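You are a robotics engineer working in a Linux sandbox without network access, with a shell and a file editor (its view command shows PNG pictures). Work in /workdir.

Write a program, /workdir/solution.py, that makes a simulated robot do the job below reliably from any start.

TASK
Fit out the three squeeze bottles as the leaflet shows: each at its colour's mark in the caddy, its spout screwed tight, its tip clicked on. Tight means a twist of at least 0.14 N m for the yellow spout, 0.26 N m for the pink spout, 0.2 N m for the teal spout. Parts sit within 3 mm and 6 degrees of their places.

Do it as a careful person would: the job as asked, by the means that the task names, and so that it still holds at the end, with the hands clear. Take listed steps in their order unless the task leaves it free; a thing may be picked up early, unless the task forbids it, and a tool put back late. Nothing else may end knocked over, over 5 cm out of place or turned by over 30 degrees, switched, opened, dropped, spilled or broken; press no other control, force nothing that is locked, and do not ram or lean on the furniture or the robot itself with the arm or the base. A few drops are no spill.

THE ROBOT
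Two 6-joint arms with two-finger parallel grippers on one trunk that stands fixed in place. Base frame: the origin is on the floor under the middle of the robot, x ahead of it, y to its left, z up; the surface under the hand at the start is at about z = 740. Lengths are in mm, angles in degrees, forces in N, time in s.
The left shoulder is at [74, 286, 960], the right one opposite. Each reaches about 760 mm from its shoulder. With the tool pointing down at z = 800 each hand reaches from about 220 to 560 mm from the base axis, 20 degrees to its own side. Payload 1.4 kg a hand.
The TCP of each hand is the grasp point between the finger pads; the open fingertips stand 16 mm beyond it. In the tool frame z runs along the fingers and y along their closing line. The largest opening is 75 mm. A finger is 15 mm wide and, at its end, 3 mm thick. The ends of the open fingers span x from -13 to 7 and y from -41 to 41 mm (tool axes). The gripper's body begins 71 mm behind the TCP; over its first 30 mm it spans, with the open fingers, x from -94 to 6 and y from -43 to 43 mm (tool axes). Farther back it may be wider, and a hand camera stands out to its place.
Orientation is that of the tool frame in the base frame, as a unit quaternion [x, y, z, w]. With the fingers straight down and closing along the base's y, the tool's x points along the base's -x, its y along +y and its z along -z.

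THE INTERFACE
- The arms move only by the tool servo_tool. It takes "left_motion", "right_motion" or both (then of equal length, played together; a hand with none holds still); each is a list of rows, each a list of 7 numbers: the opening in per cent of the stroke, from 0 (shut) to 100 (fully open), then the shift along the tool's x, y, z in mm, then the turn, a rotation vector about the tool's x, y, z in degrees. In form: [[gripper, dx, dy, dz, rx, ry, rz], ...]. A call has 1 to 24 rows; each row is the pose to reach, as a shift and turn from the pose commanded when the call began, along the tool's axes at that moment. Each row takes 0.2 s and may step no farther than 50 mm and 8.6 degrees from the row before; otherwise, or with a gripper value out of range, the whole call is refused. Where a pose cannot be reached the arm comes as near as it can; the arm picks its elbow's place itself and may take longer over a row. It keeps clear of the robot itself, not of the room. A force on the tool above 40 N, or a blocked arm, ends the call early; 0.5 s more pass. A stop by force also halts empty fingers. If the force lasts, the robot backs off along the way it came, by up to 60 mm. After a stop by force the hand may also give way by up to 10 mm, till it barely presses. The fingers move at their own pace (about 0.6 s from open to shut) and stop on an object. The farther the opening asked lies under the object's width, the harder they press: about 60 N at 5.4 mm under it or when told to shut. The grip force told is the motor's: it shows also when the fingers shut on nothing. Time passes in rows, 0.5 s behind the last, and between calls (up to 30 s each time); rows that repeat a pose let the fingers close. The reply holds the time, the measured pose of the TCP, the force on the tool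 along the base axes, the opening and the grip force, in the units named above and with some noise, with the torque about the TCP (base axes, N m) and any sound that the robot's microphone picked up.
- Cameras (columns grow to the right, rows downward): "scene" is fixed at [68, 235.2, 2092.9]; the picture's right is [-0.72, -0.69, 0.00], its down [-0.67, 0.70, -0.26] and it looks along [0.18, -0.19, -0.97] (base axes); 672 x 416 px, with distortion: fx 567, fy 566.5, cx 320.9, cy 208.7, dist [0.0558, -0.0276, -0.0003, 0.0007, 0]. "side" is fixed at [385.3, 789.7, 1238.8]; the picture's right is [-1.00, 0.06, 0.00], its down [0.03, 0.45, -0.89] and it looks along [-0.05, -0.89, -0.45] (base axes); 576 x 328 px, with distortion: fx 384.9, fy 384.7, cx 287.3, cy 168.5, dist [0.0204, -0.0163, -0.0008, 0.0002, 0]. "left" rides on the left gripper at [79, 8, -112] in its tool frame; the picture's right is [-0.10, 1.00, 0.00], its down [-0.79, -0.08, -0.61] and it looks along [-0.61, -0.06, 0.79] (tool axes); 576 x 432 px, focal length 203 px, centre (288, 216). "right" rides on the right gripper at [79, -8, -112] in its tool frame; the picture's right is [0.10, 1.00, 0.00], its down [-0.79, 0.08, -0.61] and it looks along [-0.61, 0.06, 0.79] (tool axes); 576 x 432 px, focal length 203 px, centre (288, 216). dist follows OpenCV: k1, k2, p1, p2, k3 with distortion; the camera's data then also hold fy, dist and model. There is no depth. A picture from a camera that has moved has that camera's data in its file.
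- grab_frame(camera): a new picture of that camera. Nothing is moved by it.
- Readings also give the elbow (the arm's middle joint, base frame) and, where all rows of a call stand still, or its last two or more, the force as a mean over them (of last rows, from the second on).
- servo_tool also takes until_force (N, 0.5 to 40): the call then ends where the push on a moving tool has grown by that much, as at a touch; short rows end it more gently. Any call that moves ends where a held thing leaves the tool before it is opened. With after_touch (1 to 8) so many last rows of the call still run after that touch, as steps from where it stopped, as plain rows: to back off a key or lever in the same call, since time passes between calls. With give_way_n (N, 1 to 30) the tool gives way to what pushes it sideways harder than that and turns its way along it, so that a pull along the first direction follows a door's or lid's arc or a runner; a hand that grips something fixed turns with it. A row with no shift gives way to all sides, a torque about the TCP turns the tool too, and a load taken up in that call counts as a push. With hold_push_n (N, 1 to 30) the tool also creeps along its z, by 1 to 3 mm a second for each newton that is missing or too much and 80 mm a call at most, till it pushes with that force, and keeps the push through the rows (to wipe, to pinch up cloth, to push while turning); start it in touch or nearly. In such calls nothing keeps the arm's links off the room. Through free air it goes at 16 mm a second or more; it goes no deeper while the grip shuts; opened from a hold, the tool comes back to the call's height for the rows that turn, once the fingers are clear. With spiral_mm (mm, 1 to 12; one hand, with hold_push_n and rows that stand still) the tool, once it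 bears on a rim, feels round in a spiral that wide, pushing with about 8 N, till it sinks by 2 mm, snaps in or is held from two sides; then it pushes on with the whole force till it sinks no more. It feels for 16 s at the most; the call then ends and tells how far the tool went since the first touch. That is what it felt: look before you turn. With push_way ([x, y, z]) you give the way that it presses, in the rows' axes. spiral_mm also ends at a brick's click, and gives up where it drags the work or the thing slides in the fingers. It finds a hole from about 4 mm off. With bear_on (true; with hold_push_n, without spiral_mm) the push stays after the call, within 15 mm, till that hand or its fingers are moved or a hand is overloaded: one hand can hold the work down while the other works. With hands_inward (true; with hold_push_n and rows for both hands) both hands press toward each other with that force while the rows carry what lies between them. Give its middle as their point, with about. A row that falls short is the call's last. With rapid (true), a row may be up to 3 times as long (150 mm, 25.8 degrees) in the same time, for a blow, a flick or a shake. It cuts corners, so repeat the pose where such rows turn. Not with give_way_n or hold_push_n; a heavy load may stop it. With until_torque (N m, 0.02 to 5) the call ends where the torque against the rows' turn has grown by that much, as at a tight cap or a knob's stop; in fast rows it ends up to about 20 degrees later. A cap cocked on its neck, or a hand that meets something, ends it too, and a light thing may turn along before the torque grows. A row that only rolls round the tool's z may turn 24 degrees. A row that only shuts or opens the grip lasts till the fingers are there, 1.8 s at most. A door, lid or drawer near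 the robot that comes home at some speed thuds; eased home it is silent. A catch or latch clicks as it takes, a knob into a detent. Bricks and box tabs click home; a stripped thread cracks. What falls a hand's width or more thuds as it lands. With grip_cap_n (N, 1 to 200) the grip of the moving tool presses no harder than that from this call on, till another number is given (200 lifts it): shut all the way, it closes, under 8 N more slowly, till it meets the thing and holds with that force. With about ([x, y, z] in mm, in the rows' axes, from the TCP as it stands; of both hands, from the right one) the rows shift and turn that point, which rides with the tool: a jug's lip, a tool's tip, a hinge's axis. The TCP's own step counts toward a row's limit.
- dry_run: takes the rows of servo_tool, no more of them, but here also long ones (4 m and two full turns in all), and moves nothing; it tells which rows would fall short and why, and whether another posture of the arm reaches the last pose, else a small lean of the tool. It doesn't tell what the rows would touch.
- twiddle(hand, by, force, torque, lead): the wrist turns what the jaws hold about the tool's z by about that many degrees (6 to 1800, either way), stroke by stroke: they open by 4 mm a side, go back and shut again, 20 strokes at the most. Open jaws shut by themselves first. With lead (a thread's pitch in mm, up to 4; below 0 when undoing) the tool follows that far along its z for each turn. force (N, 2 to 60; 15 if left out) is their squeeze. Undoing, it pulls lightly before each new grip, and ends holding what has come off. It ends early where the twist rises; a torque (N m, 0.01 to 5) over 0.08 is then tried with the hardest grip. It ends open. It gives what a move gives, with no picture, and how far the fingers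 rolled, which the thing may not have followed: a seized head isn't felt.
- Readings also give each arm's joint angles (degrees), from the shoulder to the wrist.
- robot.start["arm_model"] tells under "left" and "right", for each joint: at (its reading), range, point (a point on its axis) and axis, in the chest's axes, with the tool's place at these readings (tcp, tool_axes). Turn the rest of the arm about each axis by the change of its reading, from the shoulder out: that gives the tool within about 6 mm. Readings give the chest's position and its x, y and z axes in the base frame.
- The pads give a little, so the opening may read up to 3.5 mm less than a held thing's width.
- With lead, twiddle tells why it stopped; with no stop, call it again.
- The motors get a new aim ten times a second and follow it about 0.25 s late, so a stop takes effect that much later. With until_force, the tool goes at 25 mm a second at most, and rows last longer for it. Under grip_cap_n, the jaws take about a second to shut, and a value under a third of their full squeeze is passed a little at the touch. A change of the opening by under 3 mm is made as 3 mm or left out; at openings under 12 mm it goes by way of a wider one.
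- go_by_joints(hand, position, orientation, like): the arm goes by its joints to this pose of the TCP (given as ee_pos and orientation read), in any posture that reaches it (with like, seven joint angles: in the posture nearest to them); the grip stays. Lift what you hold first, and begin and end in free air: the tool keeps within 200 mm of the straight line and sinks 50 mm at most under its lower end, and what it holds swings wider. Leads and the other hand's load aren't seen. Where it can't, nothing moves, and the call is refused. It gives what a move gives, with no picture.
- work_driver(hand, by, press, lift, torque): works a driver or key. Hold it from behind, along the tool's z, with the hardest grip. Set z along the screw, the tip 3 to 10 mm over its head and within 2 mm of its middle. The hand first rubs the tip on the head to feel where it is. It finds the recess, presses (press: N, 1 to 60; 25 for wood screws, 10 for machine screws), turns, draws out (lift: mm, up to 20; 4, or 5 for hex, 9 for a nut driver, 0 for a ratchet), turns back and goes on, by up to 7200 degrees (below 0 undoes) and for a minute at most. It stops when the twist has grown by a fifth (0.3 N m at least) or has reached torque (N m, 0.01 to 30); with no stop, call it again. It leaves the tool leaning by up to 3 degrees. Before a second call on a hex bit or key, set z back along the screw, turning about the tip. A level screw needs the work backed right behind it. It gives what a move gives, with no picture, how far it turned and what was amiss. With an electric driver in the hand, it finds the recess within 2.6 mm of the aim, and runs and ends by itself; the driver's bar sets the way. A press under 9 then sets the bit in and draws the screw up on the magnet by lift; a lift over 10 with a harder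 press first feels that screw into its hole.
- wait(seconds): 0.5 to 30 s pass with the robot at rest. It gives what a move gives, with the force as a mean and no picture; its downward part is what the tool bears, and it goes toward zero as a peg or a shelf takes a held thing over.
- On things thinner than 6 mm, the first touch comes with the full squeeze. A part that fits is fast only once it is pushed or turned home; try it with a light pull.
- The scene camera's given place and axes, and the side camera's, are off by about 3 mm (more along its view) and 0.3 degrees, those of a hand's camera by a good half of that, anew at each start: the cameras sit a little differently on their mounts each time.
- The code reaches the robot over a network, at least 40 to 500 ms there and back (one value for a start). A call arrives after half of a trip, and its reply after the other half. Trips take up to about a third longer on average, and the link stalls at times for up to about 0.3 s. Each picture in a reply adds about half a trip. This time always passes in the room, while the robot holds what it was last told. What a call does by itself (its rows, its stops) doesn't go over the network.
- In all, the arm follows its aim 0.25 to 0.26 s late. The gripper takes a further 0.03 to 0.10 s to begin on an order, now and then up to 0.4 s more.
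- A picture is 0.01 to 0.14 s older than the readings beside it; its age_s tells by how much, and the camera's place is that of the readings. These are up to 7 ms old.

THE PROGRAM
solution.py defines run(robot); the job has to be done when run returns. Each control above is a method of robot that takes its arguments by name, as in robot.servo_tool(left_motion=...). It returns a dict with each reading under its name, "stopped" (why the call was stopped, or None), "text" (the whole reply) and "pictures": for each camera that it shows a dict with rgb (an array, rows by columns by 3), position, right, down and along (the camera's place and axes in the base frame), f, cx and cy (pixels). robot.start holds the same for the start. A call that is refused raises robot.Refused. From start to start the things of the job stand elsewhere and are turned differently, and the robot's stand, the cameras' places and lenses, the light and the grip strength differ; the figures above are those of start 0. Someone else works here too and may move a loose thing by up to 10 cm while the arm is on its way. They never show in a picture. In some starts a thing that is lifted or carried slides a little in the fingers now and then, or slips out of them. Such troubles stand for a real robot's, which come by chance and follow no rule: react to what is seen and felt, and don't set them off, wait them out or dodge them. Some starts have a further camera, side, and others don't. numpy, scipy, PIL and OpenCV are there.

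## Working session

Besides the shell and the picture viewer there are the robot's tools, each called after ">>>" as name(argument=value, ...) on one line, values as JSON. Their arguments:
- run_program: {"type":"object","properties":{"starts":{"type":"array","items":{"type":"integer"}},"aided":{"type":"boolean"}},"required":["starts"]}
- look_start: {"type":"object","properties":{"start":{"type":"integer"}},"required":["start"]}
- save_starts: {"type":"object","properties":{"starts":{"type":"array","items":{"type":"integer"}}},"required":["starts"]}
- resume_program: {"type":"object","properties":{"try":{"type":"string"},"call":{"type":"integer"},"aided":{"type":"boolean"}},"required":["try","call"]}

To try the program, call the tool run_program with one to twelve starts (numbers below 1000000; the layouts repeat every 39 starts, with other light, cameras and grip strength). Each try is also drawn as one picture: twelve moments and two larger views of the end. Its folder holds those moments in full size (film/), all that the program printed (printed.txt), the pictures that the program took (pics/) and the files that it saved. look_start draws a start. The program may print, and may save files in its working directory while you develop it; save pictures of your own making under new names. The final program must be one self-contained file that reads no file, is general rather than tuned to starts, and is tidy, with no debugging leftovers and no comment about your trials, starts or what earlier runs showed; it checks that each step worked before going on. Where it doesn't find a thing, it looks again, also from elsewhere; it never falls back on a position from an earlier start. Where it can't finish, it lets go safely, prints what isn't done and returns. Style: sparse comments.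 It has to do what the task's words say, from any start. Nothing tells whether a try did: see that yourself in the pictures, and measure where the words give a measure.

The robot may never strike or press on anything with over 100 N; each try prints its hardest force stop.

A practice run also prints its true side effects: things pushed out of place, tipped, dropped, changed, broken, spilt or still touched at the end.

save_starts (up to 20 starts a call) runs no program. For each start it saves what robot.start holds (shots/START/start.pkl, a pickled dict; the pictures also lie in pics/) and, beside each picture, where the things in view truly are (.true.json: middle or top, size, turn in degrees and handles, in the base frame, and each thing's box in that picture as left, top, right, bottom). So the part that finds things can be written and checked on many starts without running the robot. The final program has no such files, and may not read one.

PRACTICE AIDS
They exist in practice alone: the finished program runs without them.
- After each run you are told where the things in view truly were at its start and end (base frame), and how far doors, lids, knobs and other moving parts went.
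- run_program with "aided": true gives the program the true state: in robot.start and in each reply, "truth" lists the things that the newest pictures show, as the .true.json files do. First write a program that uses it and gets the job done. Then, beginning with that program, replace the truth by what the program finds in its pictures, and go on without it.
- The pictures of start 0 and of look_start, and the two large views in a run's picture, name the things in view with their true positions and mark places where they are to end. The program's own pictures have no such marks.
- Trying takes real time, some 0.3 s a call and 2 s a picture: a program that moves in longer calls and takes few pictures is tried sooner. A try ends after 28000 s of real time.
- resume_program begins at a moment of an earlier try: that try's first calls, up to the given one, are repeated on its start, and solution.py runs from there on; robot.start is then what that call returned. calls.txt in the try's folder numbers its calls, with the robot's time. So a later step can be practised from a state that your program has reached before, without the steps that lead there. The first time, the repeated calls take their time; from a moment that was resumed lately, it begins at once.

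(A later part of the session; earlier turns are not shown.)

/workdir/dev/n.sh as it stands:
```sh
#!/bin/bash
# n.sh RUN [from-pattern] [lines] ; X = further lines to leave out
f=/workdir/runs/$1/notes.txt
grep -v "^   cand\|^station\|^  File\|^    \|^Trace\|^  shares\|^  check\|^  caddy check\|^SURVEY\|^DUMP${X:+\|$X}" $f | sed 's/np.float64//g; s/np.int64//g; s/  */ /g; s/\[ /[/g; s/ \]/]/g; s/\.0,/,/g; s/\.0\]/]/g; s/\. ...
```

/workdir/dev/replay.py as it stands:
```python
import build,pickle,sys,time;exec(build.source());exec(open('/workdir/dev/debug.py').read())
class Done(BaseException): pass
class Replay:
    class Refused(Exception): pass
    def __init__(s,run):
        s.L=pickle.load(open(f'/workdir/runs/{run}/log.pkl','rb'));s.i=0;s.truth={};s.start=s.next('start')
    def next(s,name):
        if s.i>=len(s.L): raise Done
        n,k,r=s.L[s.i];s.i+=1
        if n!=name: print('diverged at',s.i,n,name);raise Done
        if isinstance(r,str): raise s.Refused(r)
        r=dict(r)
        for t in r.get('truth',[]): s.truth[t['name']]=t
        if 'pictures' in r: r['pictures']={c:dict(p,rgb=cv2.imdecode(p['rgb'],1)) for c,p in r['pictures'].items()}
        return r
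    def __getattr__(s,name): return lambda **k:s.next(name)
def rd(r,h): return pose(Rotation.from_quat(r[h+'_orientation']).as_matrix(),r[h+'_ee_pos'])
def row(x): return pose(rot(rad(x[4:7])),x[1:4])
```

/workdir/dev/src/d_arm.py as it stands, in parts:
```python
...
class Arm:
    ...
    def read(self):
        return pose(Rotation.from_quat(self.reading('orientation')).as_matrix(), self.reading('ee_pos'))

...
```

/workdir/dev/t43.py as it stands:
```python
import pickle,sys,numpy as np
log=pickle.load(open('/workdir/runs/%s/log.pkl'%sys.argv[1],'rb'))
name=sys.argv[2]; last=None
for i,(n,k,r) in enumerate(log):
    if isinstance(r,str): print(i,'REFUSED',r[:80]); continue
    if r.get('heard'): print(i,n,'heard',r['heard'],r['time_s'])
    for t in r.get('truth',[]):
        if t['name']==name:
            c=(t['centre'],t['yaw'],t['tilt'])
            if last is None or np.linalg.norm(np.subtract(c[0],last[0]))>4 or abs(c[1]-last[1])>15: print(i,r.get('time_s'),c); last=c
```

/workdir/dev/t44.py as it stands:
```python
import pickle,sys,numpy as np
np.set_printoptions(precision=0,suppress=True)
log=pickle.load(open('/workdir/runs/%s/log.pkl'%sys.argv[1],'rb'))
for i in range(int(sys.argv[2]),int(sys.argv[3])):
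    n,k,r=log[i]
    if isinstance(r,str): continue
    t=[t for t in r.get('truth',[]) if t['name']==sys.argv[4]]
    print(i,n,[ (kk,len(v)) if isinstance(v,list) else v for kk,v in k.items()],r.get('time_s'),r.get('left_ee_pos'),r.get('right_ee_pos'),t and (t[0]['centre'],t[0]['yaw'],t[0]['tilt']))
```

>>> run_program(starts=[21,25,31,37,2,3,7,11,12,13,15,24], aided=true)

```text
start 21: the program ran to its end; ended at 1704 s after 926 calls; force stops 0; side effects: none; picture: runs/027_start21/film.png
truly, at the start (base frame, mm): bottle caddy middle [474.0, -92.0, 767.0], turned -80.0 degrees; yellow squeeze bottle middle [576.0, 83.0, 761.0], turned 89.0 degrees; pink squeeze bottle middle [474.0, 183.0, 801.0], turned -37.0 degrees; teal squeeze bottle middle [358.0, 179.0, 801.0], turned 16.0 degrees; yellow spout middle [479.0, -354.0, 765.0], turned -164.0 degrees; yellow tip middle [347.0, -142.0, 758.0], turned -91.0 degrees; pink spout middle [338.0, -224.0, 765.0], turned -76.0 degrees; pink tip middle [296.0, -31.0, 746.0], turned 167.0 degrees; teal spout middle [415.0, -257.0, 765.0], turned 33.0 degrees; teal tip middle [387.0, -69.0, 755.0], turned 17.0 degrees; bottle board middle [408.0, -72.0, 744.0], turned -91.0 degrees
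truly, at the end (base frame, mm): bottle caddy middle [418.0, 4.0, 767.0], turned -31.0 degrees; yellow squeeze bottle middle [366.0, 36.0, 809.0], turned 45.0 degrees; pink squeeze bottle middle [419.0, 5.0, 809.0], turned -92.0 degrees; teal squeeze bottle middle [472.0, -28.0, 809.0], turned -50.0 degrees; yellow spout middle [366.0, 36.0, 870.0], turned -159.0 degrees; yellow tip middle [366.0, 36.0, 889.0], turned -53.0 degrees; pink spout middle [419.0, 5.0, 870.0], turned -15.0 degrees; pink tip middle [419.0, 5.0, 889.0], turned 76.0 degrees; teal spout middle [472.0, -28.0, 870.0], turned 124.0 degrees; teal tip middle [472.0, -28.0, 889.0], turned 147.0 degrees
Trouble: the yellow spout is not where it was
[ WARN:0@197.093] global loadsave.cpp:1063 imwrite_ Unsupported depth image for selected encoder is fallbacked to CV_8U.
Trouble: the right arm was stopped
All three bottles are fitted out.

start 25: the program ran to its end; ended at 1661 s after 865 calls; force stops 0; side effects: none; picture: runs/027_start25/film.png
truly, at the start (base frame, mm): bottle caddy middle [432.0, 5.0, 767.0], turned -5.0 degrees; yellow squeeze bottle middle [363.0, 93.0, 801.0], turned -18.0 degrees; pink squeeze bottle middle [415.0, 285.0, 761.0], turned 178.0 degrees; teal squeeze bottle middle [337.0, 201.0, 801.0], turned -15.0 degrees; yellow spout middle [355.0, -305.0, 765.0], turned 42.0 degrees; yellow tip middle [302.0, -120.0, 758.0], turned -91.0 degrees; pink spout middle [305.0, -211.0, 765.0], turned -38.0 degrees; pink tip middle [280.0, 41.0, 755.0], turned -64.0 degrees; teal spout middle [460.0, -211.0, 765.0], turned -75.0 degrees; teal tip middle [294.0, -85.0, 755.0], turned -38.0 degrees; bottle board middle [363.0, -51.0, 744.0], turned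 -91.0 degrees; bottle leaflet middle [683.0, 35.0, 873.0], turned -87.0 degrees
truly, at the end (base frame, mm): bottle caddy middle [366.0, -33.0, 767.0], turned -21.0 degrees; yellow squeeze bottle middle [308.0, -10.0, 809.0], turned -41.0 degrees; pink squeeze bottle middle [366.0, -33.0, 809.0], turned -54.0 degrees; teal squeeze bottle middle [423.0, -56.0, 809.0], turned -79.0 degrees; yellow spout middle [308.0, -10.0, 870.0], turned 48.0 degrees; yellow tip middle [308.0, -10.0, 889.0], turned -15.0 degrees; pink spout middle [366.0, -33.0, 870.0], turned 67.0 degrees; pink tip middle [366.0, -33.0, 889.0], turned -86.0 degrees; teal spout middle [423.0, -56.0, 870.0], turned 80.0 degrees; teal tip middle [423.0, -56.0, 889.0], turned -95.0 degrees
[ WARN:0@86.429] global loadsave.cpp:1063 imwrite_ Unsupported depth image for selected encoder is fallbacked to CV_8U.
All three bottles are fitted out.

start 31: the program ran to its end; ended at 1878 s after 954 calls; force stops 0; side effects: none; picture: runs/027_start31/film.png
truly, at the start (base frame, mm): bottle caddy middle [473.0, 151.0, 766.0], turned 108.0 degrees; yellow squeeze bottle middle [408.0, 294.0, 801.0], turned -78.0 degrees; pink squeeze bottle middle [486.0, 443.0, 761.0], turned -20.0 degrees; teal squeeze bottle middle [343.0, 349.0, 801.0], turned -173.0 degrees; yellow spout middle [485.0, -156.0, 755.0], turned -179.0 degrees; yellow tip middle [275.0, 41.0, 755.0], turned 49.0 degrees; pink spout middle [369.0, -119.0, 765.0], turned 58.0 degrees; pink tip middle [320.0, 210.0, 755.0], turned -22.0 degrees; teal spout middle [431.0, -29.0, 765.0], turned -52.0 degrees; teal tip middle [327.0, 139.0, 755.0], turned 20.0 degrees; bottle board middle [365.0, 110.0, 744.0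], turned -90.0 degrees; bottle leaflet middle [672.0, 36.0, 873.0], turned -84.0 degrees
truly, at the end (base frame, mm): bottle caddy middle [370.0, 51.0, 767.0], turned -161.0 degrees; yellow squeeze bottle middle [428.0, 72.0, 809.0], turned -115.0 degrees; pink squeeze bottle middle [370.0, 50.0, 809.0], turned -102.0 degrees; teal squeeze bottle middle [311.0, 30.0, 809.0], turned 64.0 degrees; yellow spout middle [428.0, 72.0, 870.0], turned 95.0 degrees; yellow tip middle [428.0, 72.0, 889.0], turned -98.0 degrees; pink spout middle [370.0, 50.0, 870.0], turned -39.0 degrees; pink tip middle [370.0, 50.0, 889.0], turned 56.0 degrees; teal spout middle [311.0, 30.0, 870.0], turned -108.0 degrees; teal tip middle [311.0, 30.0, 889.0], turned 18.0 degrees
[ WARN:0@116.180] global loadsave.cpp:1063 imwrite_ Unsupported depth image for selected encoder is fallbacked to CV_8U.
Trouble: the left arm was stopped
Trouble: the teal tip does not click on
Trouble: the teal tip is not where it was
All three bottles are fitted out.

start 37: the program ran to its end; ended at 1509 s after 841 calls; force stops 0; side effects: none; picture: runs/027_start37/film.png
truly, at the start (base frame, mm): bottle caddy middle [523.0, 44.0, 766.0], turned 99.0 degrees; yellow squeeze bottle middle [513.0, 214.0, 801.0], turned -159.0 degrees; pink squeeze bottle middle [448.0, 291.0, 801.0], turned 119.0 degrees; teal squeeze bottle middle [378.0, 242.0, 801.0], turned -91.0 degrees; yellow spout middle [488.0, -328.0, 752.0], turned -140.0 degrees; yellow tip middle [331.0, -20.0, 755.0], turned -38.0 degrees; pink spout middle [339.0, -134.0, 765.0], turned -137.0 degrees; pink tip middle [322.0, 86.0, 755.0], turned 119.0 degrees; teal spout middle [419.0, -184.0, 765.0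], turned -168.0 degrees; teal tip middle [366.0, 0.0, 755.0], turned 1.0 degrees; bottle board middle [414.0, 36.0, 744.0], turned -91.0 degrees
truly, at the end (base frame, mm): bottle caddy middle [406.0, -38.0, 767.0], turned 159.0 degrees; yellow squeeze bottle middle [464.0, -61.0, 809.0], turned 130.0 degrees; pink squeeze bottle middle [406.0, -39.0, 809.0], turned 37.0 degrees; teal squeeze bottle middle [348.0, -17.0, 809.0], turned -130.0 degrees; yellow spout middle [464.0, -61.0, 870.0], turned 71.0 degrees; yellow tip middle [464.0, -61.0, 889.0], turned -62.0 degrees; pink spout middle [406.0, -39.0, 870.0], turned 47.0 degrees; pink tip middle [406.0, -39.0, 889.0], turned -103.0 degrees; teal spout middle [348.0, -17.0, 870.0], turned 146.0 degrees; teal tip middle [348.0, -17.0, 889.0], turned -64.0 degrees
[ WARN:0@85.447] global loadsave.cpp:1063 imwrite_ Unsupported depth image for selected encoder is fallbacked to CV_8U.
All three bottles are fitted out.

start 2: the program ran to its end; ended at 1787 s after 971 calls; force stops 0; side effects: none; picture: runs/027_start2/film.png
truly, at the start (base frame, mm): bottle caddy middle [500.0, 60.0, 767.0], turned -90.0 degrees; yellow squeeze bottle middle [456.0, 230.0, 801.0], turned -117.0 degrees; pink squeeze bottle middle [543.0, 309.0, 801.0], turned 134.0 degrees; teal squeeze bottle middle [302.0, 309.0, 761.0], turned 91.0 degrees; yellow spout middle [458.0, -187.0, 765.0], turned -141.0 degrees; yellow tip middle [405.0, -10.0, 758.0], turned -90.0 degrees; pink spout middle [401.0, -108.0, 765.0], turned 103.0 degrees; pink tip middle [405.0, 184.0, 755.0], turned 32.0 degrees; teal spout middle [549.0, -115.0, 765.0], turned 108.0 degrees; teal tip middle [421.0, 45.0,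 755.0], turned -58.0 degrees; bottle board middle [465.0, 60.0, 744.0], turned -90.0 degrees
truly, at the end (base frame, mm): bottle caddy middle [452.0, 82.0, 767.0], turned -155.0 degrees; yellow squeeze bottle middle [509.0, 108.0, 809.0], turned -156.0 degrees; pink squeeze bottle middle [451.0, 83.0, 809.0], turned 56.0 degrees; teal squeeze bottle middle [395.0, 57.0, 809.0], turned -63.0 degrees; yellow spout middle [509.0, 108.0, 870.0], turned 153.0 degrees; yellow tip middle [509.0, 108.0, 889.0], turned -54.0 degrees; pink spout middle [451.0, 83.0, 870.0], turned -104.0 degrees; pink tip middle [451.0, 83.0, 889.0], turned 62.0 degrees; teal spout middle [395.0, 57.0, 870.0], turned 117.0 degrees; teal tip middle [395.0, 57.0, 889.0], turned -127.0 degrees
[ WARN:0@103.694] global loadsave.cpp:1063 imwrite_ Unsupported depth image for selected encoder is fallbacked to CV_8U.
Trouble: the pink spout is not where it was
Trouble: the grip missed the yellow spout
All three bottles are fitted out.

start 3: the program ran to its end; ended at 1685 s after 842 calls; force stops 0; side effects: none; picture: runs/027_start3/film.png
truly, at the start (base frame, mm): bottle caddy middle [520.0, 58.0, 767.0], turned 127.0 degrees; yellow squeeze bottle middle [542.0, 209.0, 801.0], turned 84.0 degrees; pink squeeze bottle middle [619.0, 317.0, 784.0], turned -18.0 degrees; teal squeeze bottle middle [452.0, 226.0, 801.0], turned 85.0 degrees; yellow spout middle [487.0, -194.0, 765.0], turned -30.0 degrees; yellow tip middle [336.0, 15.0, 746.0], turned -137.0 degrees; pink spout middle [347.0, -191.0, 752.0], turned 52.0 degrees; pink tip middle [401.0, 159.0, 755.0], turned -6.0 degrees; teal spout middle [530.0, -105.0, 765.0], turned -3.0 degrees; teal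 tip middle [357.0, 114.0, 750.0], turned -153.0 degrees; bottle board middle [465.0, 60.0, 744.0], turned -90.0 degrees
truly, at the end (base frame, mm): bottle caddy middle [449.0, 28.0, 767.0], turned -158.0 degrees; yellow squeeze bottle middle [505.0, 52.0, 809.0], turned 66.0 degrees; pink squeeze bottle middle [449.0, 28.0, 809.0], turned -3.0 degrees; teal squeeze bottle middle [391.0, 5.0, 809.0], turned -15.0 degrees; yellow spout middle [505.0, 52.0, 870.0], turned 79.0 degrees; yellow tip middle [505.0, 52.0, 889.0], turned 36.0 degrees; pink spout middle [449.0, 28.0, 870.0], turned 97.0 degrees; pink tip middle [449.0, 28.0, 889.0], turned 65.0 degrees; teal spout middle [391.0, 5.0, 870.0], turned 19.0 degrees; teal tip middle [391.0, 5.0, 889.0], turned -144.0 degrees
[ WARN:0@105.535] global loadsave.cpp:1063 imwrite_ Unsupported depth image for selected encoder is fallbacked to CV_8U.
Trouble: the teal spout is not where it was
All three bottles are fitted out.

start 7: the program ran to its end; ended at 1610 s after 837 calls; force stops 0; side effects: none; picture: runs/027_start7/film.png
truly, at the start (base frame, mm): bottle caddy middle [390.0, 85.0, 767.0], turned -95.0 degrees; yellow squeeze bottle middle [437.0, 242.0, 801.0], turned 164.0 degrees; pink squeeze bottle middle [474.0, 341.0, 801.0], turned 69.0 degrees; teal squeeze bottle middle [290.0, 303.0, 801.0], turned -15.0 degrees; yellow spout middle [319.0, -194.0, 756.0], turned 141.0 degrees; yellow tip middle [306.0, 58.0, 755.0], turned 75.0 degrees; pink spout middle [256.0, -97.0, 765.0], turned 39.0 degrees; pink tip middle [248.0, 151.0, 749.0], turned -154.0 degrees; teal spout middle [441.0, -58.0, 765.0], turned 20.0 degrees; teal tip middle [270.0, 126.0, 755.0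], turned 31.0 degrees; bottle board middle [356.0, 88.0, 744.0], turned -95.0 degrees
truly, at the end (base frame, mm): bottle caddy middle [371.0, 57.0, 767.0], turned -150.0 degrees; yellow squeeze bottle middle [424.0, 87.0, 809.0], turned 125.0 degrees; pink squeeze bottle middle [371.0, 57.0, 809.0], turned -19.0 degrees; teal squeeze bottle middle [317.0, 26.0, 809.0], turned -175.0 degrees; yellow spout middle [424.0, 87.0, 870.0], turned 18.0 degrees; yellow tip middle [424.0, 87.0, 889.0], turned -92.0 degrees; pink spout middle [371.0, 57.0, 870.0], turned 62.0 degrees; pink tip middle [371.0, 57.0, 889.0], turned -33.0 degrees; teal spout middle [317.0, 26.0, 870.0], turned 87.0 degrees; teal tip middle [317.0, 26.0, 889.0], turned 109.0 degrees
[ WARN:0@106.826] global loadsave.cpp:1063 imwrite_ Unsupported depth image for selected encoder is fallbacked to CV_8U.
Trouble: the caddy is not where it was
Trouble: the pink spout is not where it was
All three bottles are fitted out.

start 11: the program ran to its end; ended at 1289 s after 656 calls; force stops 0; side effects: none; picture: runs/027_start11/film.png
truly, at the start (base frame, mm): bottle caddy middle [400.0, -40.0, 767.0], turned -90.0 degrees; yellow squeeze bottle middle [370.0, 104.0, 801.0], turned -89.0 degrees; pink squeeze bottle middle [397.0, 175.0, 801.0], turned 79.0 degrees; teal squeeze bottle middle [305.0, 195.0, 801.0], turned 127.0 degrees; yellow spout middle [354.0, -351.0, 752.0], turned -123.0 degrees; yellow tip middle [274.0, -105.0, 755.0], turned -73.0 degrees; pink spout middle [316.0, -265.0, 765.0], turned -16.0 degrees; pink tip middle [306.0, 86.0, 755.0], turned 36.0 degrees; teal spout middle [468.0, -216.0, 756.0], turned 119.0 degrees; teal tip middle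 [309.0, -4.0, 755.0], turned -40.0 degrees; bottle board middle [365.0, -40.0, 744.0], turned -90.0 degrees; bottle leaflet middle [681.0, 15.0, 873.0], turned -101.0 degrees
truly, at the end (base frame, mm): bottle caddy middle [374.0, -48.0, 767.0], turned -19.0 degrees; yellow squeeze bottle middle [315.0, -27.0, 809.0], turned -57.0 degrees; pink squeeze bottle middle [374.0, -48.0, 809.0], turned 17.0 degrees; teal squeeze bottle middle [433.0, -68.0, 809.0], turned 107.0 degrees; yellow spout middle [315.0, -27.0, 875.0], turned -89.0 degrees; yellow tip middle [296.0, -117.0, 755.0], turned 28.0 degrees; pink spout middle [374.0, -48.0, 875.0], turned -118.0 degrees; pink tip middle [294.0, 128.0, 755.0], turned -25.0 degrees; teal spout middle [362.0, -272.0, 761.0], turned 108.0 degrees; teal tip middle [236.0, 30.0, 746.0], turned 0.0 degrees
[ WARN:0@160.729] global loadsave.cpp:1063 imwrite_ Unsupported depth image for selected encoder is fallbacked to CV_8U.
Trouble: the teal tip is not where it was
Trouble: the teal tip is not where it was
Trouble: the caddy is not where it was
Trouble: the right arm was stopped
Trouble: the pink spout is not where it was
Not found: pink spout
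Trouble: the teal spout is not where it was
Not done: pink spout, yellow spout, teal spout, pink tip, yellow tip, teal tip

start 12: the program ran to its end; ended at 1734 s after 878 calls; force stops 0; side effects: none; picture: runs/027_start12/film.png
truly, at the start (base frame, mm): bottle caddy middle [500.0, -40.0, 767.0], turned -90.0 degrees; yellow squeeze bottle middle [535.0, 123.0, 801.0], turned 78.0 degrees; pink squeeze bottle middle [505.0, 298.0, 761.0], turned 179.0 degrees; teal squeeze bottle middle [301.0, 147.0, 761.0], turned 93.0 degrees; yellow spout middle [507.0, -353.0, 752.0], turned 116.0 degrees; yellow tip middle [433.0, -78.0, 755.0], turned 64.0 degrees; pink spout middle [387.0, -274.0, 765.0], turned 94.0 degrees; pink tip middle [374.0, -24.0, 755.0], turned 36.0 degrees; teal spout middle [543.0, -219.0, 765.0], turned 34.0 degrees; teal tip middle [375.0, -57.0, 755.0], turned 94.0 degrees; bottle board middle [465.0, -40.0, 744.0], turned -90.0 degrees
truly, at the end (base frame, mm): bottle caddy middle [454.0, 7.0, 767.0], turned -35.0 degrees; yellow squeeze bottle middle [403.0, 42.0, 809.0], turned 27.0 degrees; pink squeeze bottle middle [455.0, 7.0, 809.0], turned 11.0 degrees; teal squeeze bottle middle [505.0, -29.0, 809.0], turned -1.0 degrees; yellow spout middle [403.0, 42.0, 870.0], turned -120.0 degrees; yellow tip middle [403.0, 42.0, 889.0], turned -173.0 degrees; pink spout middle [455.0, 7.0, 870.0], turned 47.0 degrees; pink tip middle [455.0, 7.0, 889.0], turned -70.0 degrees; teal spout middle [505.0, -29.0, 870.0], turned 47.0 degrees; teal tip middle [505.0, -29.0, 889.0], turned 59.0 degrees
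[ WARN:0@2003.537] global loadsave.cpp:1063 imwrite_ Unsupported depth image for selected encoder is fallbacked to CV_8U.
All three bottles are fitted out.

start 13: the program ran to its end; ended at 2008 s after 974 calls; force stops 0; side effects: none; picture: runs/027_start13/film.png
truly, at the start (base frame, mm): bottle caddy middle [408.0, -10.0, 767.0], turned -72.0 degrees; yellow squeeze bottle middle [510.0, 139.0, 761.0], turned -90.0 degrees; pink squeeze bottle middle [336.0, 192.0, 801.0], turned 120.0 degrees; teal squeeze bottle middle [265.0, 180.0, 801.0], turned 99.0 degrees; yellow spout middle [359.0, -354.0, 752.0], turned 92.0 degrees; yellow tip middle [311.0, -78.0, 755.0], turned -55.0 degrees; pink spout middle [310.0, -222.0, 765.0], turned 93.0 degrees; pink tip middle [291.0, 85.0, 755.0], turned 137.0 degrees; teal spout middle [393.0, -194.0, 765.0], turned 122.0 degrees; teal tip middle [267.0, -25.0, 755.0], turned -64.0 degrees; bottle board middle [360.0, -7.0, 744.0], turned -88.0 degrees; bottle leaflet middle [669.0, 28.0, 873.0], turned -110.0 degrees
truly, at the end (base frame, mm): bottle caddy middle [378.0, -25.0, 767.0], turned -21.0 degrees; yellow squeeze bottle middle [320.0, -4.0, 809.0], turned 134.0 degrees; pink squeeze bottle middle [378.0, -25.0, 809.0], turned 46.0 degrees; teal squeeze bottle middle [436.0, -47.0, 809.0], turned 59.0 degrees; yellow spout middle [320.0, -4.0, 870.0], turned -159.0 degrees; yellow tip middle [320.0, -4.0, 889.0], turned 76.0 degrees; pink spout middle [378.0, -25.0, 870.0], turned 52.0 degrees; pink tip middle [378.0, -25.0, 889.0], turned -139.0 degrees; teal spout middle [436.0, -47.0, 870.0], turned 70.0 degrees; teal tip middle [436.0, -47.0, 889.0], turned 49.0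 degrees
[ WARN:0@115.249] global loadsave.cpp:1063 imwrite_ Unsupported depth image for selected encoder is fallbacked to CV_8U.
Trouble: the teal tip is not where it was
All three bottles are fitted out.

start 15: the program ran to its end; ended at 949 s after 480 calls; force stops 0; side effects: none; picture: runs/027_start15/film.png
truly, at the start (base frame, mm): bottle caddy middle [422.0, 51.0, 767.0], turned -89.0 degrees; yellow squeeze bottle middle [455.0, 209.0, 801.0], turned -138.0 degrees; pink squeeze bottle middle [442.0, 334.0, 801.0], turned 103.0 degrees; teal squeeze bottle middle [267.0, 259.0, 801.0], turned 24.0 degrees; yellow spout middle [350.0, -256.0, 752.0], turned 134.0 degrees; yellow tip middle [256.0, -17.0, 750.0], turned -156.0 degrees; pink spout middle [304.0, -70.0, 765.0], turned 63.0 degrees; pink tip middle [342.0, 161.0, 755.0], turned -59.0 degrees; teal spout middle [425.0, -153.0, 765.0], turned 11.0 degrees; teal tip middle [274.0, 36.0, 755.0], turned -3.0 degrees; bottle board middle [365.0, 60.0, 744.0], turned -90.0 degrees
truly, at the end (base frame, mm): bottle caddy middle [395.0, 58.0, 767.0], turned -148.0 degrees; yellow squeeze bottle middle [447.0, 91.0, 809.0], turned -145.0 degrees; pink squeeze bottle middle [397.0, 62.0, 811.0], turned 55.0 degrees; teal squeeze bottle middle [401.0, -399.0, 761.0], turned -113.0 degrees; yellow spout middle [447.0, 91.0, 875.0], turned 34.0 degrees; yellow tip middle [252.0, -19.0, 746.0], turned -132.0 degrees; pink spout middle [401.0, 68.0, 876.0], turned -139.0 degrees; pink tip middle [342.0, 160.0, 755.0], turned -59.0 degrees; teal spout middle [339.0, -372.0, 755.0], turned -126.0 degrees; teal tip middle [293.0, 122.0, 755.0], turned 26.0 degrees
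Trouble: the yellow tip lies otherwise than it seemed
Trouble: the yellow tip lies otherwise than it seemed
[ WARN:0@253.645] global loadsave.cpp:1063 imwrite_ Unsupported depth image for selected encoder is fallbacked to CV_8U.
Trouble: the caddy is not where it was
Trouble: the right arm was stopped
Trouble: the caddy is not where it was
Trouble: the teal bottle is not where it was
Not done: teal bottle, pink spout, yellow spout, teal spout, pink tip, yellow tip, teal tip

start 24: the program ran to its end; ended at 876 s after 465 calls; force stops 0; side effects: none; picture: runs/027_start24/film.png
truly, at the start (base frame, mm): bottle caddy middle [476.0, 18.0, 767.0], turned 71.0 degrees; yellow squeeze bottle middle [460.0, 225.0, 801.0], turned -90.0 degrees; pink squeeze bottle middle [460.0, 305.0, 801.0], turned -90.0 degrees; teal squeeze bottle middle [393.0, 337.0, 801.0], turned 139.0 degrees; yellow spout middle [558.0, -151.0, 752.0], turned 142.0 degrees; yellow tip middle [355.0, -10.0, 758.0], turned -90.0 degrees; pink spout middle [352.0, -135.0, 765.0], turned -175.0 degrees; pink tip middle [347.0, 177.0, 755.0], turned -2.0 degrees; teal spout middle [507.0, -141.0, 765.0], turned -124.0 degrees; teal tip middle [340.0, 30.0, 755.0], turned 164.0 degrees; bottle board middle [415.0, 60.0, 744.0], turned -90.0 degrees; bottle leaflet middle [722.0, 146.0, 873.0], turned -77.0 degrees
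truly, at the end (base frame, mm): bottle caddy middle [432.0, 10.0, 767.0], turned 67.0 degrees; yellow squeeze bottle middle [408.0, -47.0, 809.0], turned -82.0 degrees; pink squeeze bottle middle [432.0, 11.0, 809.0], turned -90.0 degrees; teal squeeze bottle middle [423.0, 415.0, 762.0], turned -69.0 degrees; yellow spout middle [408.0, -47.0, 875.0], turned 114.0 degrees; yellow tip middle [251.0, 15.0, 749.0], turned -102.0 degrees; pink spout middle [432.0, 11.0, 875.0], turned -28.0 degrees; pink tip middle [347.0, 176.0, 755.0], turned -83.0 degrees; teal spout middle [362.0, 392.0, 762.0], turned -69.0 degrees; teal tip middle [279.0, 110.0, 746.0], turned 0.0 degrees
Trouble: the teal spout is not where it was
Trouble: the teal spout is not where it was
[ WARN:0@291.794] global loadsave.cpp:1063 imwrite_ Unsupported depth image for selected encoder is fallbacked to CV_8U.
Trouble: the teal spout is not where it was
Trouble: the caddy is not where it was
Trouble: the teal spout is not where it was
Trouble: the teal bottle is not where it was
Not done: teal bottle, pink spout, yellow spout, teal spout, pink tip, yellow tip, teal tip
```

```bash
cd /workdir/dev; X="^end\|^held\|^  under\|^fitted\|^lookouts" W=190 ./n.sh 027_start24 "MOVE" 200 | grep -v "^  off\|^ off\|^loose.* 0\.[5-9]\|^ over\|^ hooked\|^ swept" | head -90
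```

```text
MOVE tspout via right -36 [0 0 11.5] [503 -142 771] l54 > [256 -57 764] l-24 cost 5.89 call 25 true [507, -141, 765] y-124 t90
TROUBLE the tspout is not where it was call 31 sight
MOVE tspout via right -54 [0 0 11.5] [504 -140 774] l37 > [255 -9 766] l-30 cost 6.45 call 57 true [507, -141, 765] y-124 t90
gripped tspout 1.68 30.50 52.7
MOVE tspout via right -46 [-1.4 0 13.2] [504 -140 774] l37 > [257 -56 767] l-22 cost 4.17 call 72 true [503, -141, 788] y-38 t92
down tspout 1.14 739.70 25.05
loose tspout 0.09 0.47 [4.8 4.6 -0] 0.00
TROUBLE the tspout is not where it was call 81 set_down
MOVE ytip via left 0 [0 0 8] [347 -5 769] l0 > [250 15 760] l0 cost 2.51 call 107 true [350, -4, 758] y-88 t0
gripped ytip 2.38 12.10 30.2
down ytip 1.28 740.95 0.31
MOVE ttip via left 90 [0 0 11] [340 29 766] l0 > [280 102 757] l0 cost 5.77 call 130 true [340, 31, 755] y89 t90
gripped ttip 0.79 12.20 28.3
down ttip 2.10 741.27 89.99
caddy gripped 0.80 16.00
caddy down [402.3 43.3 772.5] [0 -0.3 -0.9]
caddy moved {'board': ((132), (135)), 'caddy': ((121), (202))} [3.2 4.3 -0] 5.50
MOVE pbottle last left 0 [0 0 4] [459 303 819] l0 > [403 44 827] l0 cost 1.08 call 166 true [460, 305, 801] y-90 t0
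gripped pbottle 0.76 42.10 26.1
 dipped -0.52 [-1.3 0.9]
put pbottle slant 0 left -0.52 [-1.3 0.9] true [406, 46, 811] y-125 t1 true [352, -137, 765] y-86 t90
left pbottle 0.86 true [405, 46, 809] y-125 t0
MOVE ybottle last left -10 [0 0 4] [459 222 819] l-10 > [348 15 827] l-10 cost 1.71 call 189 true [460, 225, 801] y-90 t0
gripped ybottle 1.14 41.80 25.9
 dipped -0.40 [0 0.2]
put ybottle slant 0 left -0.40 [0 0.2] true [350, 17, 810] y-122 t1 true [558, -151, 752] y142 t118
left ybottle 0.50 true [350, 18, 809] y-122 t0
MOVE tbottle last left 10 [0 0 4] [392 336 819] l10 > [457 73 827] l10 cost 1.21 call 218 true [393, 337, 801] y139 t0
gripped tbottle 0.80 41.80 26.5
 dipped -0.15 [-0.8 0.8]
put tbottle slant 0 left -0.15 [-0.8 0.8] true [460, 75, 810] y114 t1 true [266, -49, 761] y18 t0
left tbottle 0.87 true [460, 75, 809] y115 t0
MOVE pspout last right -64 [0 0 8.5] [356 -138 773] l25 > [406 38 866] l-63 cost 3.33 call 256 true [352, -137, 765] y-86 t90
gripped pspout 0.62 30.40 53.4
 dipped 1.08 [4.6 -3.2]
put pspout slant 16 left 0.87 [-0.9 -0.5] true [411, 42, 875] y-68 t1 true [411, 44, 810] y-129 t1
left pspout 0.96 true [411, 44, 875] y-68 t0
MOVE yspout last right -64 [0 0 8.5] [553 -151 762] l55 > [356 6 866] l-63 cost 4.32 call 297 true [558, -151, 752] y142 t118
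gripped yspout 0.61 30.50 53.1
 dipped 1.42 [3.5 -2]
put yspout slant 16 left 1.64 [0.1 0.9] true [361, 11, 875] y76 t0 true [361, 11, 810] y-119 t0
left yspout 0.97 true [361, 11, 875] y76 t0
MOVE tspout last left 8 [0 0 8.5] [261 -49 758] l8 > [462 70 871] l8 cost 1.62 call 331 true [266, -49, 761] y18 t0
loose tspout 0.00 0.03 [0 0 -0.1] 0.03
TROUBLE the tspout is not where it was call 334 sight
MOVE tspout last left 24 [0 0 11.5] [275 -117 760] l23 > [461 73 874] l24 cost 2.72 call 359 true [281, -120, 761] y12 t0
gripped tspout 0.84 30.30 52.9
 dipped 0.95 [-2.8 -4.9]
put tspout slant 16 left 4.51 [2.9 -3.4] true [465, 67, 875] y49 t2 true [466, 70, 810] y120 t2
belied 3 65
TROUBLE the caddy is not where it was call 403 _looking
down tspout 21.12 760.51 6.36
loose tspout 0.06 0.24 [-3.8 5.5 0] 0.00
TROUBLE the tspout is not where it was call 415 set_down
MOVE tbottle via left -47 [0 0 4] [455 179 774] l41 > [399 408 809] l-47 cost 4.13 call 439 true [464, 166, 771] y-158 t90
gripped tbottle 1.13 41.80 22.0
MOVE tbottle via left -2 [-0.7 0 2.4] [455 179 774] l41 > [399 405 808] l-2 cost 1.75 call 454 true [461, 166, 795] y-157 t90
down tbottle 0.95 739.19 8.83
loose tbottle 0.06 0.07 [-5.5 -1.7 -0] 0.01
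TROUBLE the tbottle is not where it was call 463 set_down
```

```bash
cd /workdir/dev; python t43.py 027_start24 "bottle caddy"; python t43.py 027_start24 "teal squeeze bottle" | tail -12;  python t44.py 027_start24 396 416 "teal spout" | cut -c1-150; W=250 ./n.sh 027_start24 "^ *dipped 0.95" 12
```

```text
0 0.0 ([476.0, 18.0, 767.0], 71.0, 0)
155 294.7 ([470.0, 22.0, 785.0], 70.0, 3)
156 298.0 ([403.0, 49.0, 787.0], 25.0, 4)
158 300.2 ([403.0, 48.0, 769.0], 25.0, 3)
159 301.7 ([408.0, 44.0, 773.0], 29.0, 3)
163 307.6 ([406.0, 46.0, 767.0], 28.0, 0)
291 533.4 ([411.0, 43.0, 767.0], 28.0, 0)
325 600.1 ([415.0, 42.0, 767.0], 30.0, 0)
397 744.8 ([402.0, 46.0, 769.0], 36.0, 4)
398 746.4 ([407.0, 44.0, 767.0], 34.0, 0)
399 747.9 ([408.0, 40.0, 767.0], 36.0, 0)
406 764.2 ([443.0, 40.0, 767.0], 63.0, 0)
407 767.7 ([434.0, 18.0, 767.0], 66.0, 0)
409 770.9 ([432.0, 10.0, 767.0], 67.0, 0)
397 744.8 ([463.0, 75.0, 823.0], 123.0, 17)
398 746.4 ([471.0, 73.0, 821.0], 122.0, 19)
406 764.2 ([503.0, 189.0, 910.0], -142.0, 53)
407 767.7 ([459.0, 176.0, 778.0], -154.0, 80)
409 770.9 ([462.0, 166.0, 770.0], -180.0, 90)
410 772.4 ([462.0, 166.0, 770.0], 180.0, 90)
413 776.6 ([464.0, 166.0, 771.0], -158.0, 90)
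452 847.6 ([461.0, 166.0, 795.0], -157.0, 90)
454 853.9 ([409.0, 406.0, 823.0], -22.0, 44)
455 855.3 ([412.0, 407.0, 812.0], -22.0, 45)
457 858.6 ([422.0, 415.0, 805.0], -72.0, 92)
461 863.9 ([423.0, 415.0, 762.0], -69.0, 90)
396 grab_frame ['right'] None None None ([466.0, 67.0, 888.0], 49.0, 2)
397 servo_tool [('left_motion', 7)] 744.8 [477.0, 68.7, 887.6] [414.3, -3.4, 951.8] ([480.0, 66.0, 885.0], 45.0, 17)
398 servo_tool [('left_motion', 5)] 746.4 [489.6, 66.9, 881.2] [414.3, -3.4, 951.6] ([491.0, 65.0, 882.0], 43.0, 19)
399 servo_tool [('left_motion', 4)] 747.9 [490.5, 66.5, 882.8] [414.2, -3.3, 951.4] ([492.0, 65.0, 882.0], 48.0, 20)
400 servo_tool [('left_motion', 4)] 749.4 [490.6, 66.0, 883.0] [414.1, -3.3, 951.2] ([492.0, 65.0, 882.0], 48.0, 20)
401 servo_tool [('left_motion', 4)] 750.8 [490.6, 66.0, 883.1] [414.1, -3.3, 951.1] ([492.0, 65.0, 882.0], 48.0, 20)
402 servo_tool [('left_motion', 4)] 752.3 [490.9, 66.0, 883.0] [414.0, -3.4, 950.9] ([492.0, 64.0, 882.0], 48.0, 20)
403 grab_frame ['left'] None None None ([492.0, 64.0, 882.0], 48.0, 20)
404 servo_tool [('left_motion', 2)] 753.6 [491.0, 65.9, 883.0] [413.9, -3.6, 951.2] ([493.0, 64.0, 882.0], 48.0, 20)
405 servo_tool [('right_motion', 21)] 758.6 [491.9, 65.3, 882.9] [261.4, -468.2, 1042.2] ([493.0, 64.0, 882.0], 47.0, 20)
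406 servo_tool [('left_motion', 24)] 764.2 [489.2, 236.0, 952.9] [260.8, -467.8, 1043.0] ([491.0, 239.0, 950.0], 164.0, 53)
407 servo_tool [('left_motion', 14)] 767.7 [451.6, 235.4, 794.0] [260.8, -468.0, 1043.4] ([455.0, 241.0, 789.0], -179.0, 80)
408 grab_frame ['left'] None None None ([455.0, 241.0, 789.0], -179.0, 80)
409 servo_tool [('left_motion', 11)] 770.9 [458.2, 218.7, 776.7] [260.7, -468.0, 1043.8] ([461.0, 231.0, 770.0], -179.0, 90)
410 servo_tool [('left_motion', 4)] 772.4 [458.0, 219.2, 776.7] [260.7, -468.1, 1044.0] ([461.0, 232.0, 770.0], -179.0, 90)
411 servo_tool [('left_motion', 4)] 773.9 [456.9, 219.7, 776.4] [260.8, -468.2, 1044.1] ([460.0, 232.0, 770.0], -179.0, 91)
412 servo_tool [('left_motion', 4)] 775.3 [456.3, 219.5, 776.2] [260.8, -468.3, 1044.3] ([460.0, 232.0, 769.0], -180.0, 91)
413 servo_tool [('left_motion', 2)] 776.6 [444.3, 226.4, 766.0] [260.6, -468.4, 1044.3] ([439.0, 227.0, 771.0], -158.0, 90)
414 servo_tool [('left_motion', 10)] 779.2 [441.7, 214.7, 816.9] [260.7, -468.6, 1044.5] ([439.0, 227.0, 771.0], -158.0, 90)
415 grab_frame ['left'] None None None ([439.0, 227.0, 771.0], -158.0, 90)
 dipped 0.95 [-2.8 -4.9]
held tspout 0.88 0.85 [0.9 0.2 0.7] [0 -42.5 -0]
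 under 0.31 [0.6 -0.9 0.9]
 under 0.39 [-0.6 -0.3 0.1]
 over 0.28 [-2 1.7 0.9] 0.27 tilt 48.00 [2.9 -3.4 101] true [465, 67, 875] y49 t2 true [466, 70, 810] y120 t2 call 391
put tspout slant 16 left 4.51 [2.9 -3.4] true [465, 67, 875] y49 t2 true [466, 70, 810] y120 t2
held tspout 0.88 0.86 [-2 0.4 -1] [0 -17.3 0]
 under 0.11 [-0.5 0.5 -0.6]
 under 0.20 [0.5 -0.9 -2.3]
 under 0.11 [-0.6 -2 -3.4]
 over 0.23 [-0.6 -0.9 -0.6] 0.39 tilt 65.28 [5.2 -7 116.4] true [466, 67, 888] y49 t2 true [466, 69, 823] y120 t2 call 397
 off 9.56 51.93 26.36
belied 3 65
```

View /workdir/runs/027_start24/film.png

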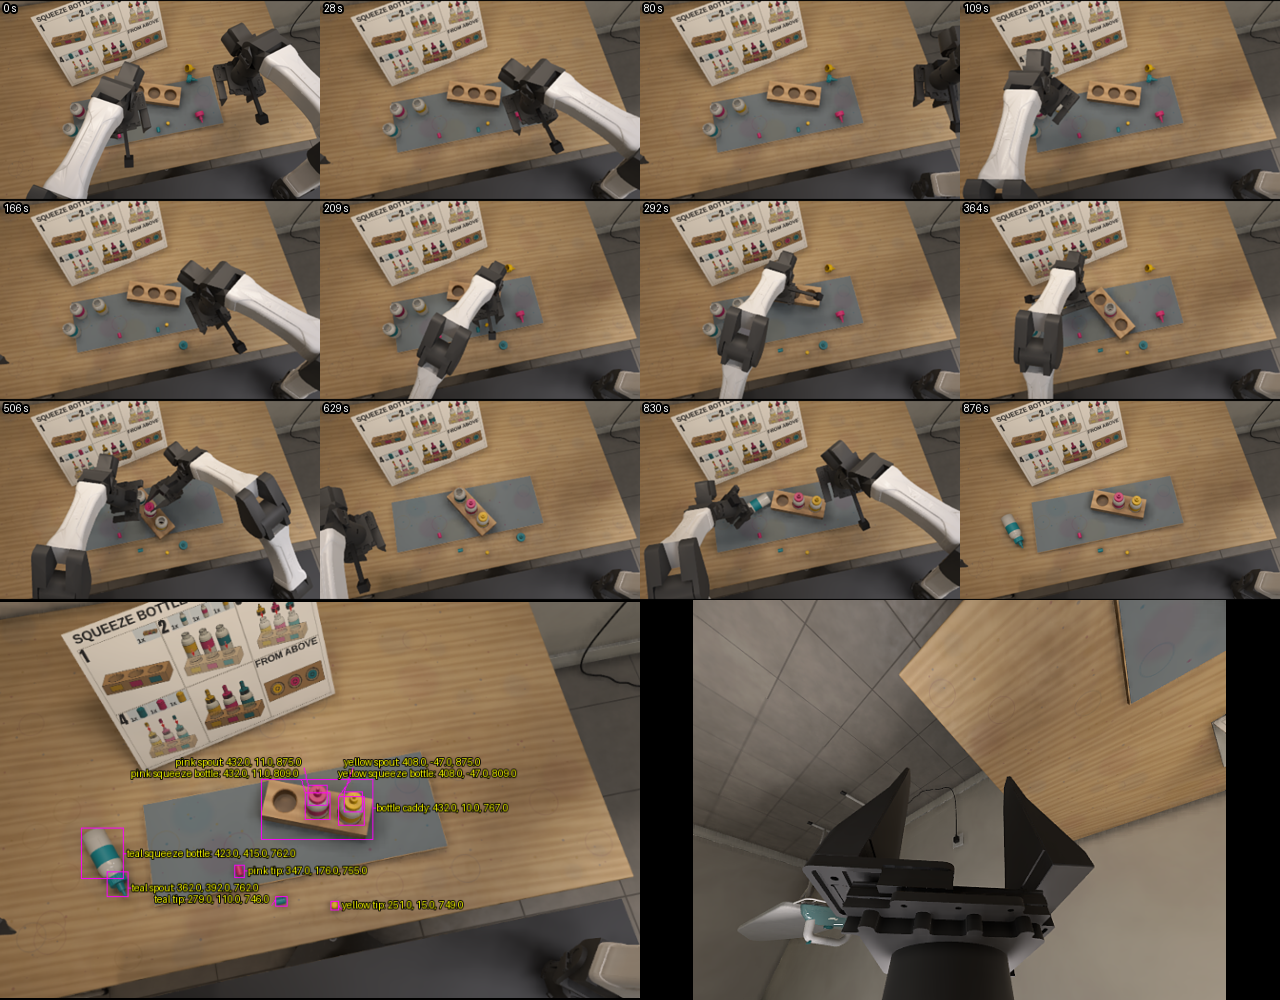

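```bash
cd /workdir/dev; cat hv.py; cat > t48.py <<'E'
from sv import *
import glob,re
# held swings against the truth
for f in sorted(glob.glob('/workdir/runs/%s_start*'%sys.argv[1])):
    N=open(f+'/notes.txt').read().split('\n');out=[]
    for i,l in enumerate(N):
        m=re.match(r'held (\w+) (\w+) ([\d.-]+) ([\d.-]+) \[(.*)\] \[(.*)\]',l)
        if m:
            sw=float(m[6].split()[1])
            if abs(sw)>7:
                nxt=[x for x in N[i+1:i+6] if 'true' in x or x.startswith('down')]
                prev=N[i-1].split()[0]
                t=re.search(r'tilt ([\d.]+).*?true \[.*?\] y\S+ t(\d+)',nxt[0]) if nxt else None
                out.append(f"{m[1][0]}{m[2][0]} after {prev} {m[3]}/{m[4]} sw{sw:.0f}"+(f" bel{float(t[1]):.0f}/true{t[2]}" if t else ''))
    print(f[-7:],' | '.join(out))
E
python t48.py 027
```

```text
"""held views: hv.py RUN:call:name ... (first picture at or before call)"""
from sv import *
ims=[];LL={}
for a in sys.argv[1:]:
    run,i,name=a.split(':');i=int(i);run=run if '_' in run else f'026_start{run}'
    L=LL.setdefault(run,None) or pickle.load(open(f'/workdir/runs/{run}/log.pkl','rb'));LL[run]=L
    while L[i][0]!='grab_frame': i-=1
    name={'y':'yellow','p':'pink','t':'teal'}[name[0]]+' '+{'t':'tip','s':'spout','b':'bottle'}[name[1]]
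    s,parts,st=rebuild(L,i,name);p=parts[name]
    T0=L[i-1][2]['_state']['parts'][name]
    im=np.hstack([tile(s,[],p.middle,24,240),tile(s,[(p,p.T)],p.middle,24,240)])
    cv2.putText(im,f'{a} t{p.tilt:.0f} was {angle(T0[:3,2],UP):.0f}',(3,14),0,.5,(0,255,0));ims.append(im)
while len(ims)%3: ims.append(0*ims[0])
cv2.imwrite('/workdir/v1.png',np.vstack([np.hstack(ims[i:i+3]) for i in range(0,len(ims),3)]))
start11 ps after dipped 0.94/0.94 sw-36 bel36/true1 | ps after TROUBLE 0.88/0.82 sw48 | ts after gripped 0.86/0.85 sw35 | ts after MOVE 0.95/0.92 sw-36
start12 
start13 ps after dipped 0.93/0.92 sw15 bel6/true1 | ts after dipped 0.91/0.90 sw18 bel6/true2
start15 ts after dipped 1.01/0.96 sw17 bel16/true2 | ts after dipped 1.00/0.93 sw32 bel31/true3 | ts after TROUBLE 0.91/0.90 sw-40 | tb after gripped 0.48/0.02 sw49 | tb after TROUBLE 0.61/0.40 sw38
_start2 ys after held 0.99/0.97 sw-8
start21 ys after held 1.02/0.95 sw-17
start24 ts after gripped 0.94/0.92 sw10 | ts after MOVE 0.93/0.92 sw-10 | ts after dipped 0.88/0.85 sw-42 bel48/true2 | ts after put 0.88/0.86 sw-17 bel65/true2 | ts after TROUBLE 0.78/0.73 sw46 | tb after gripped 0.31/0.03 sw40 | tb after MOVE 0.76/0.36 sw48
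start25 ps after dipped 0.94/0.93 sw14 bel5/true1
_start3 
start31 ps after dipped 0.95/0.91 sw-13 bel1/true0
start37 
_start7 
```

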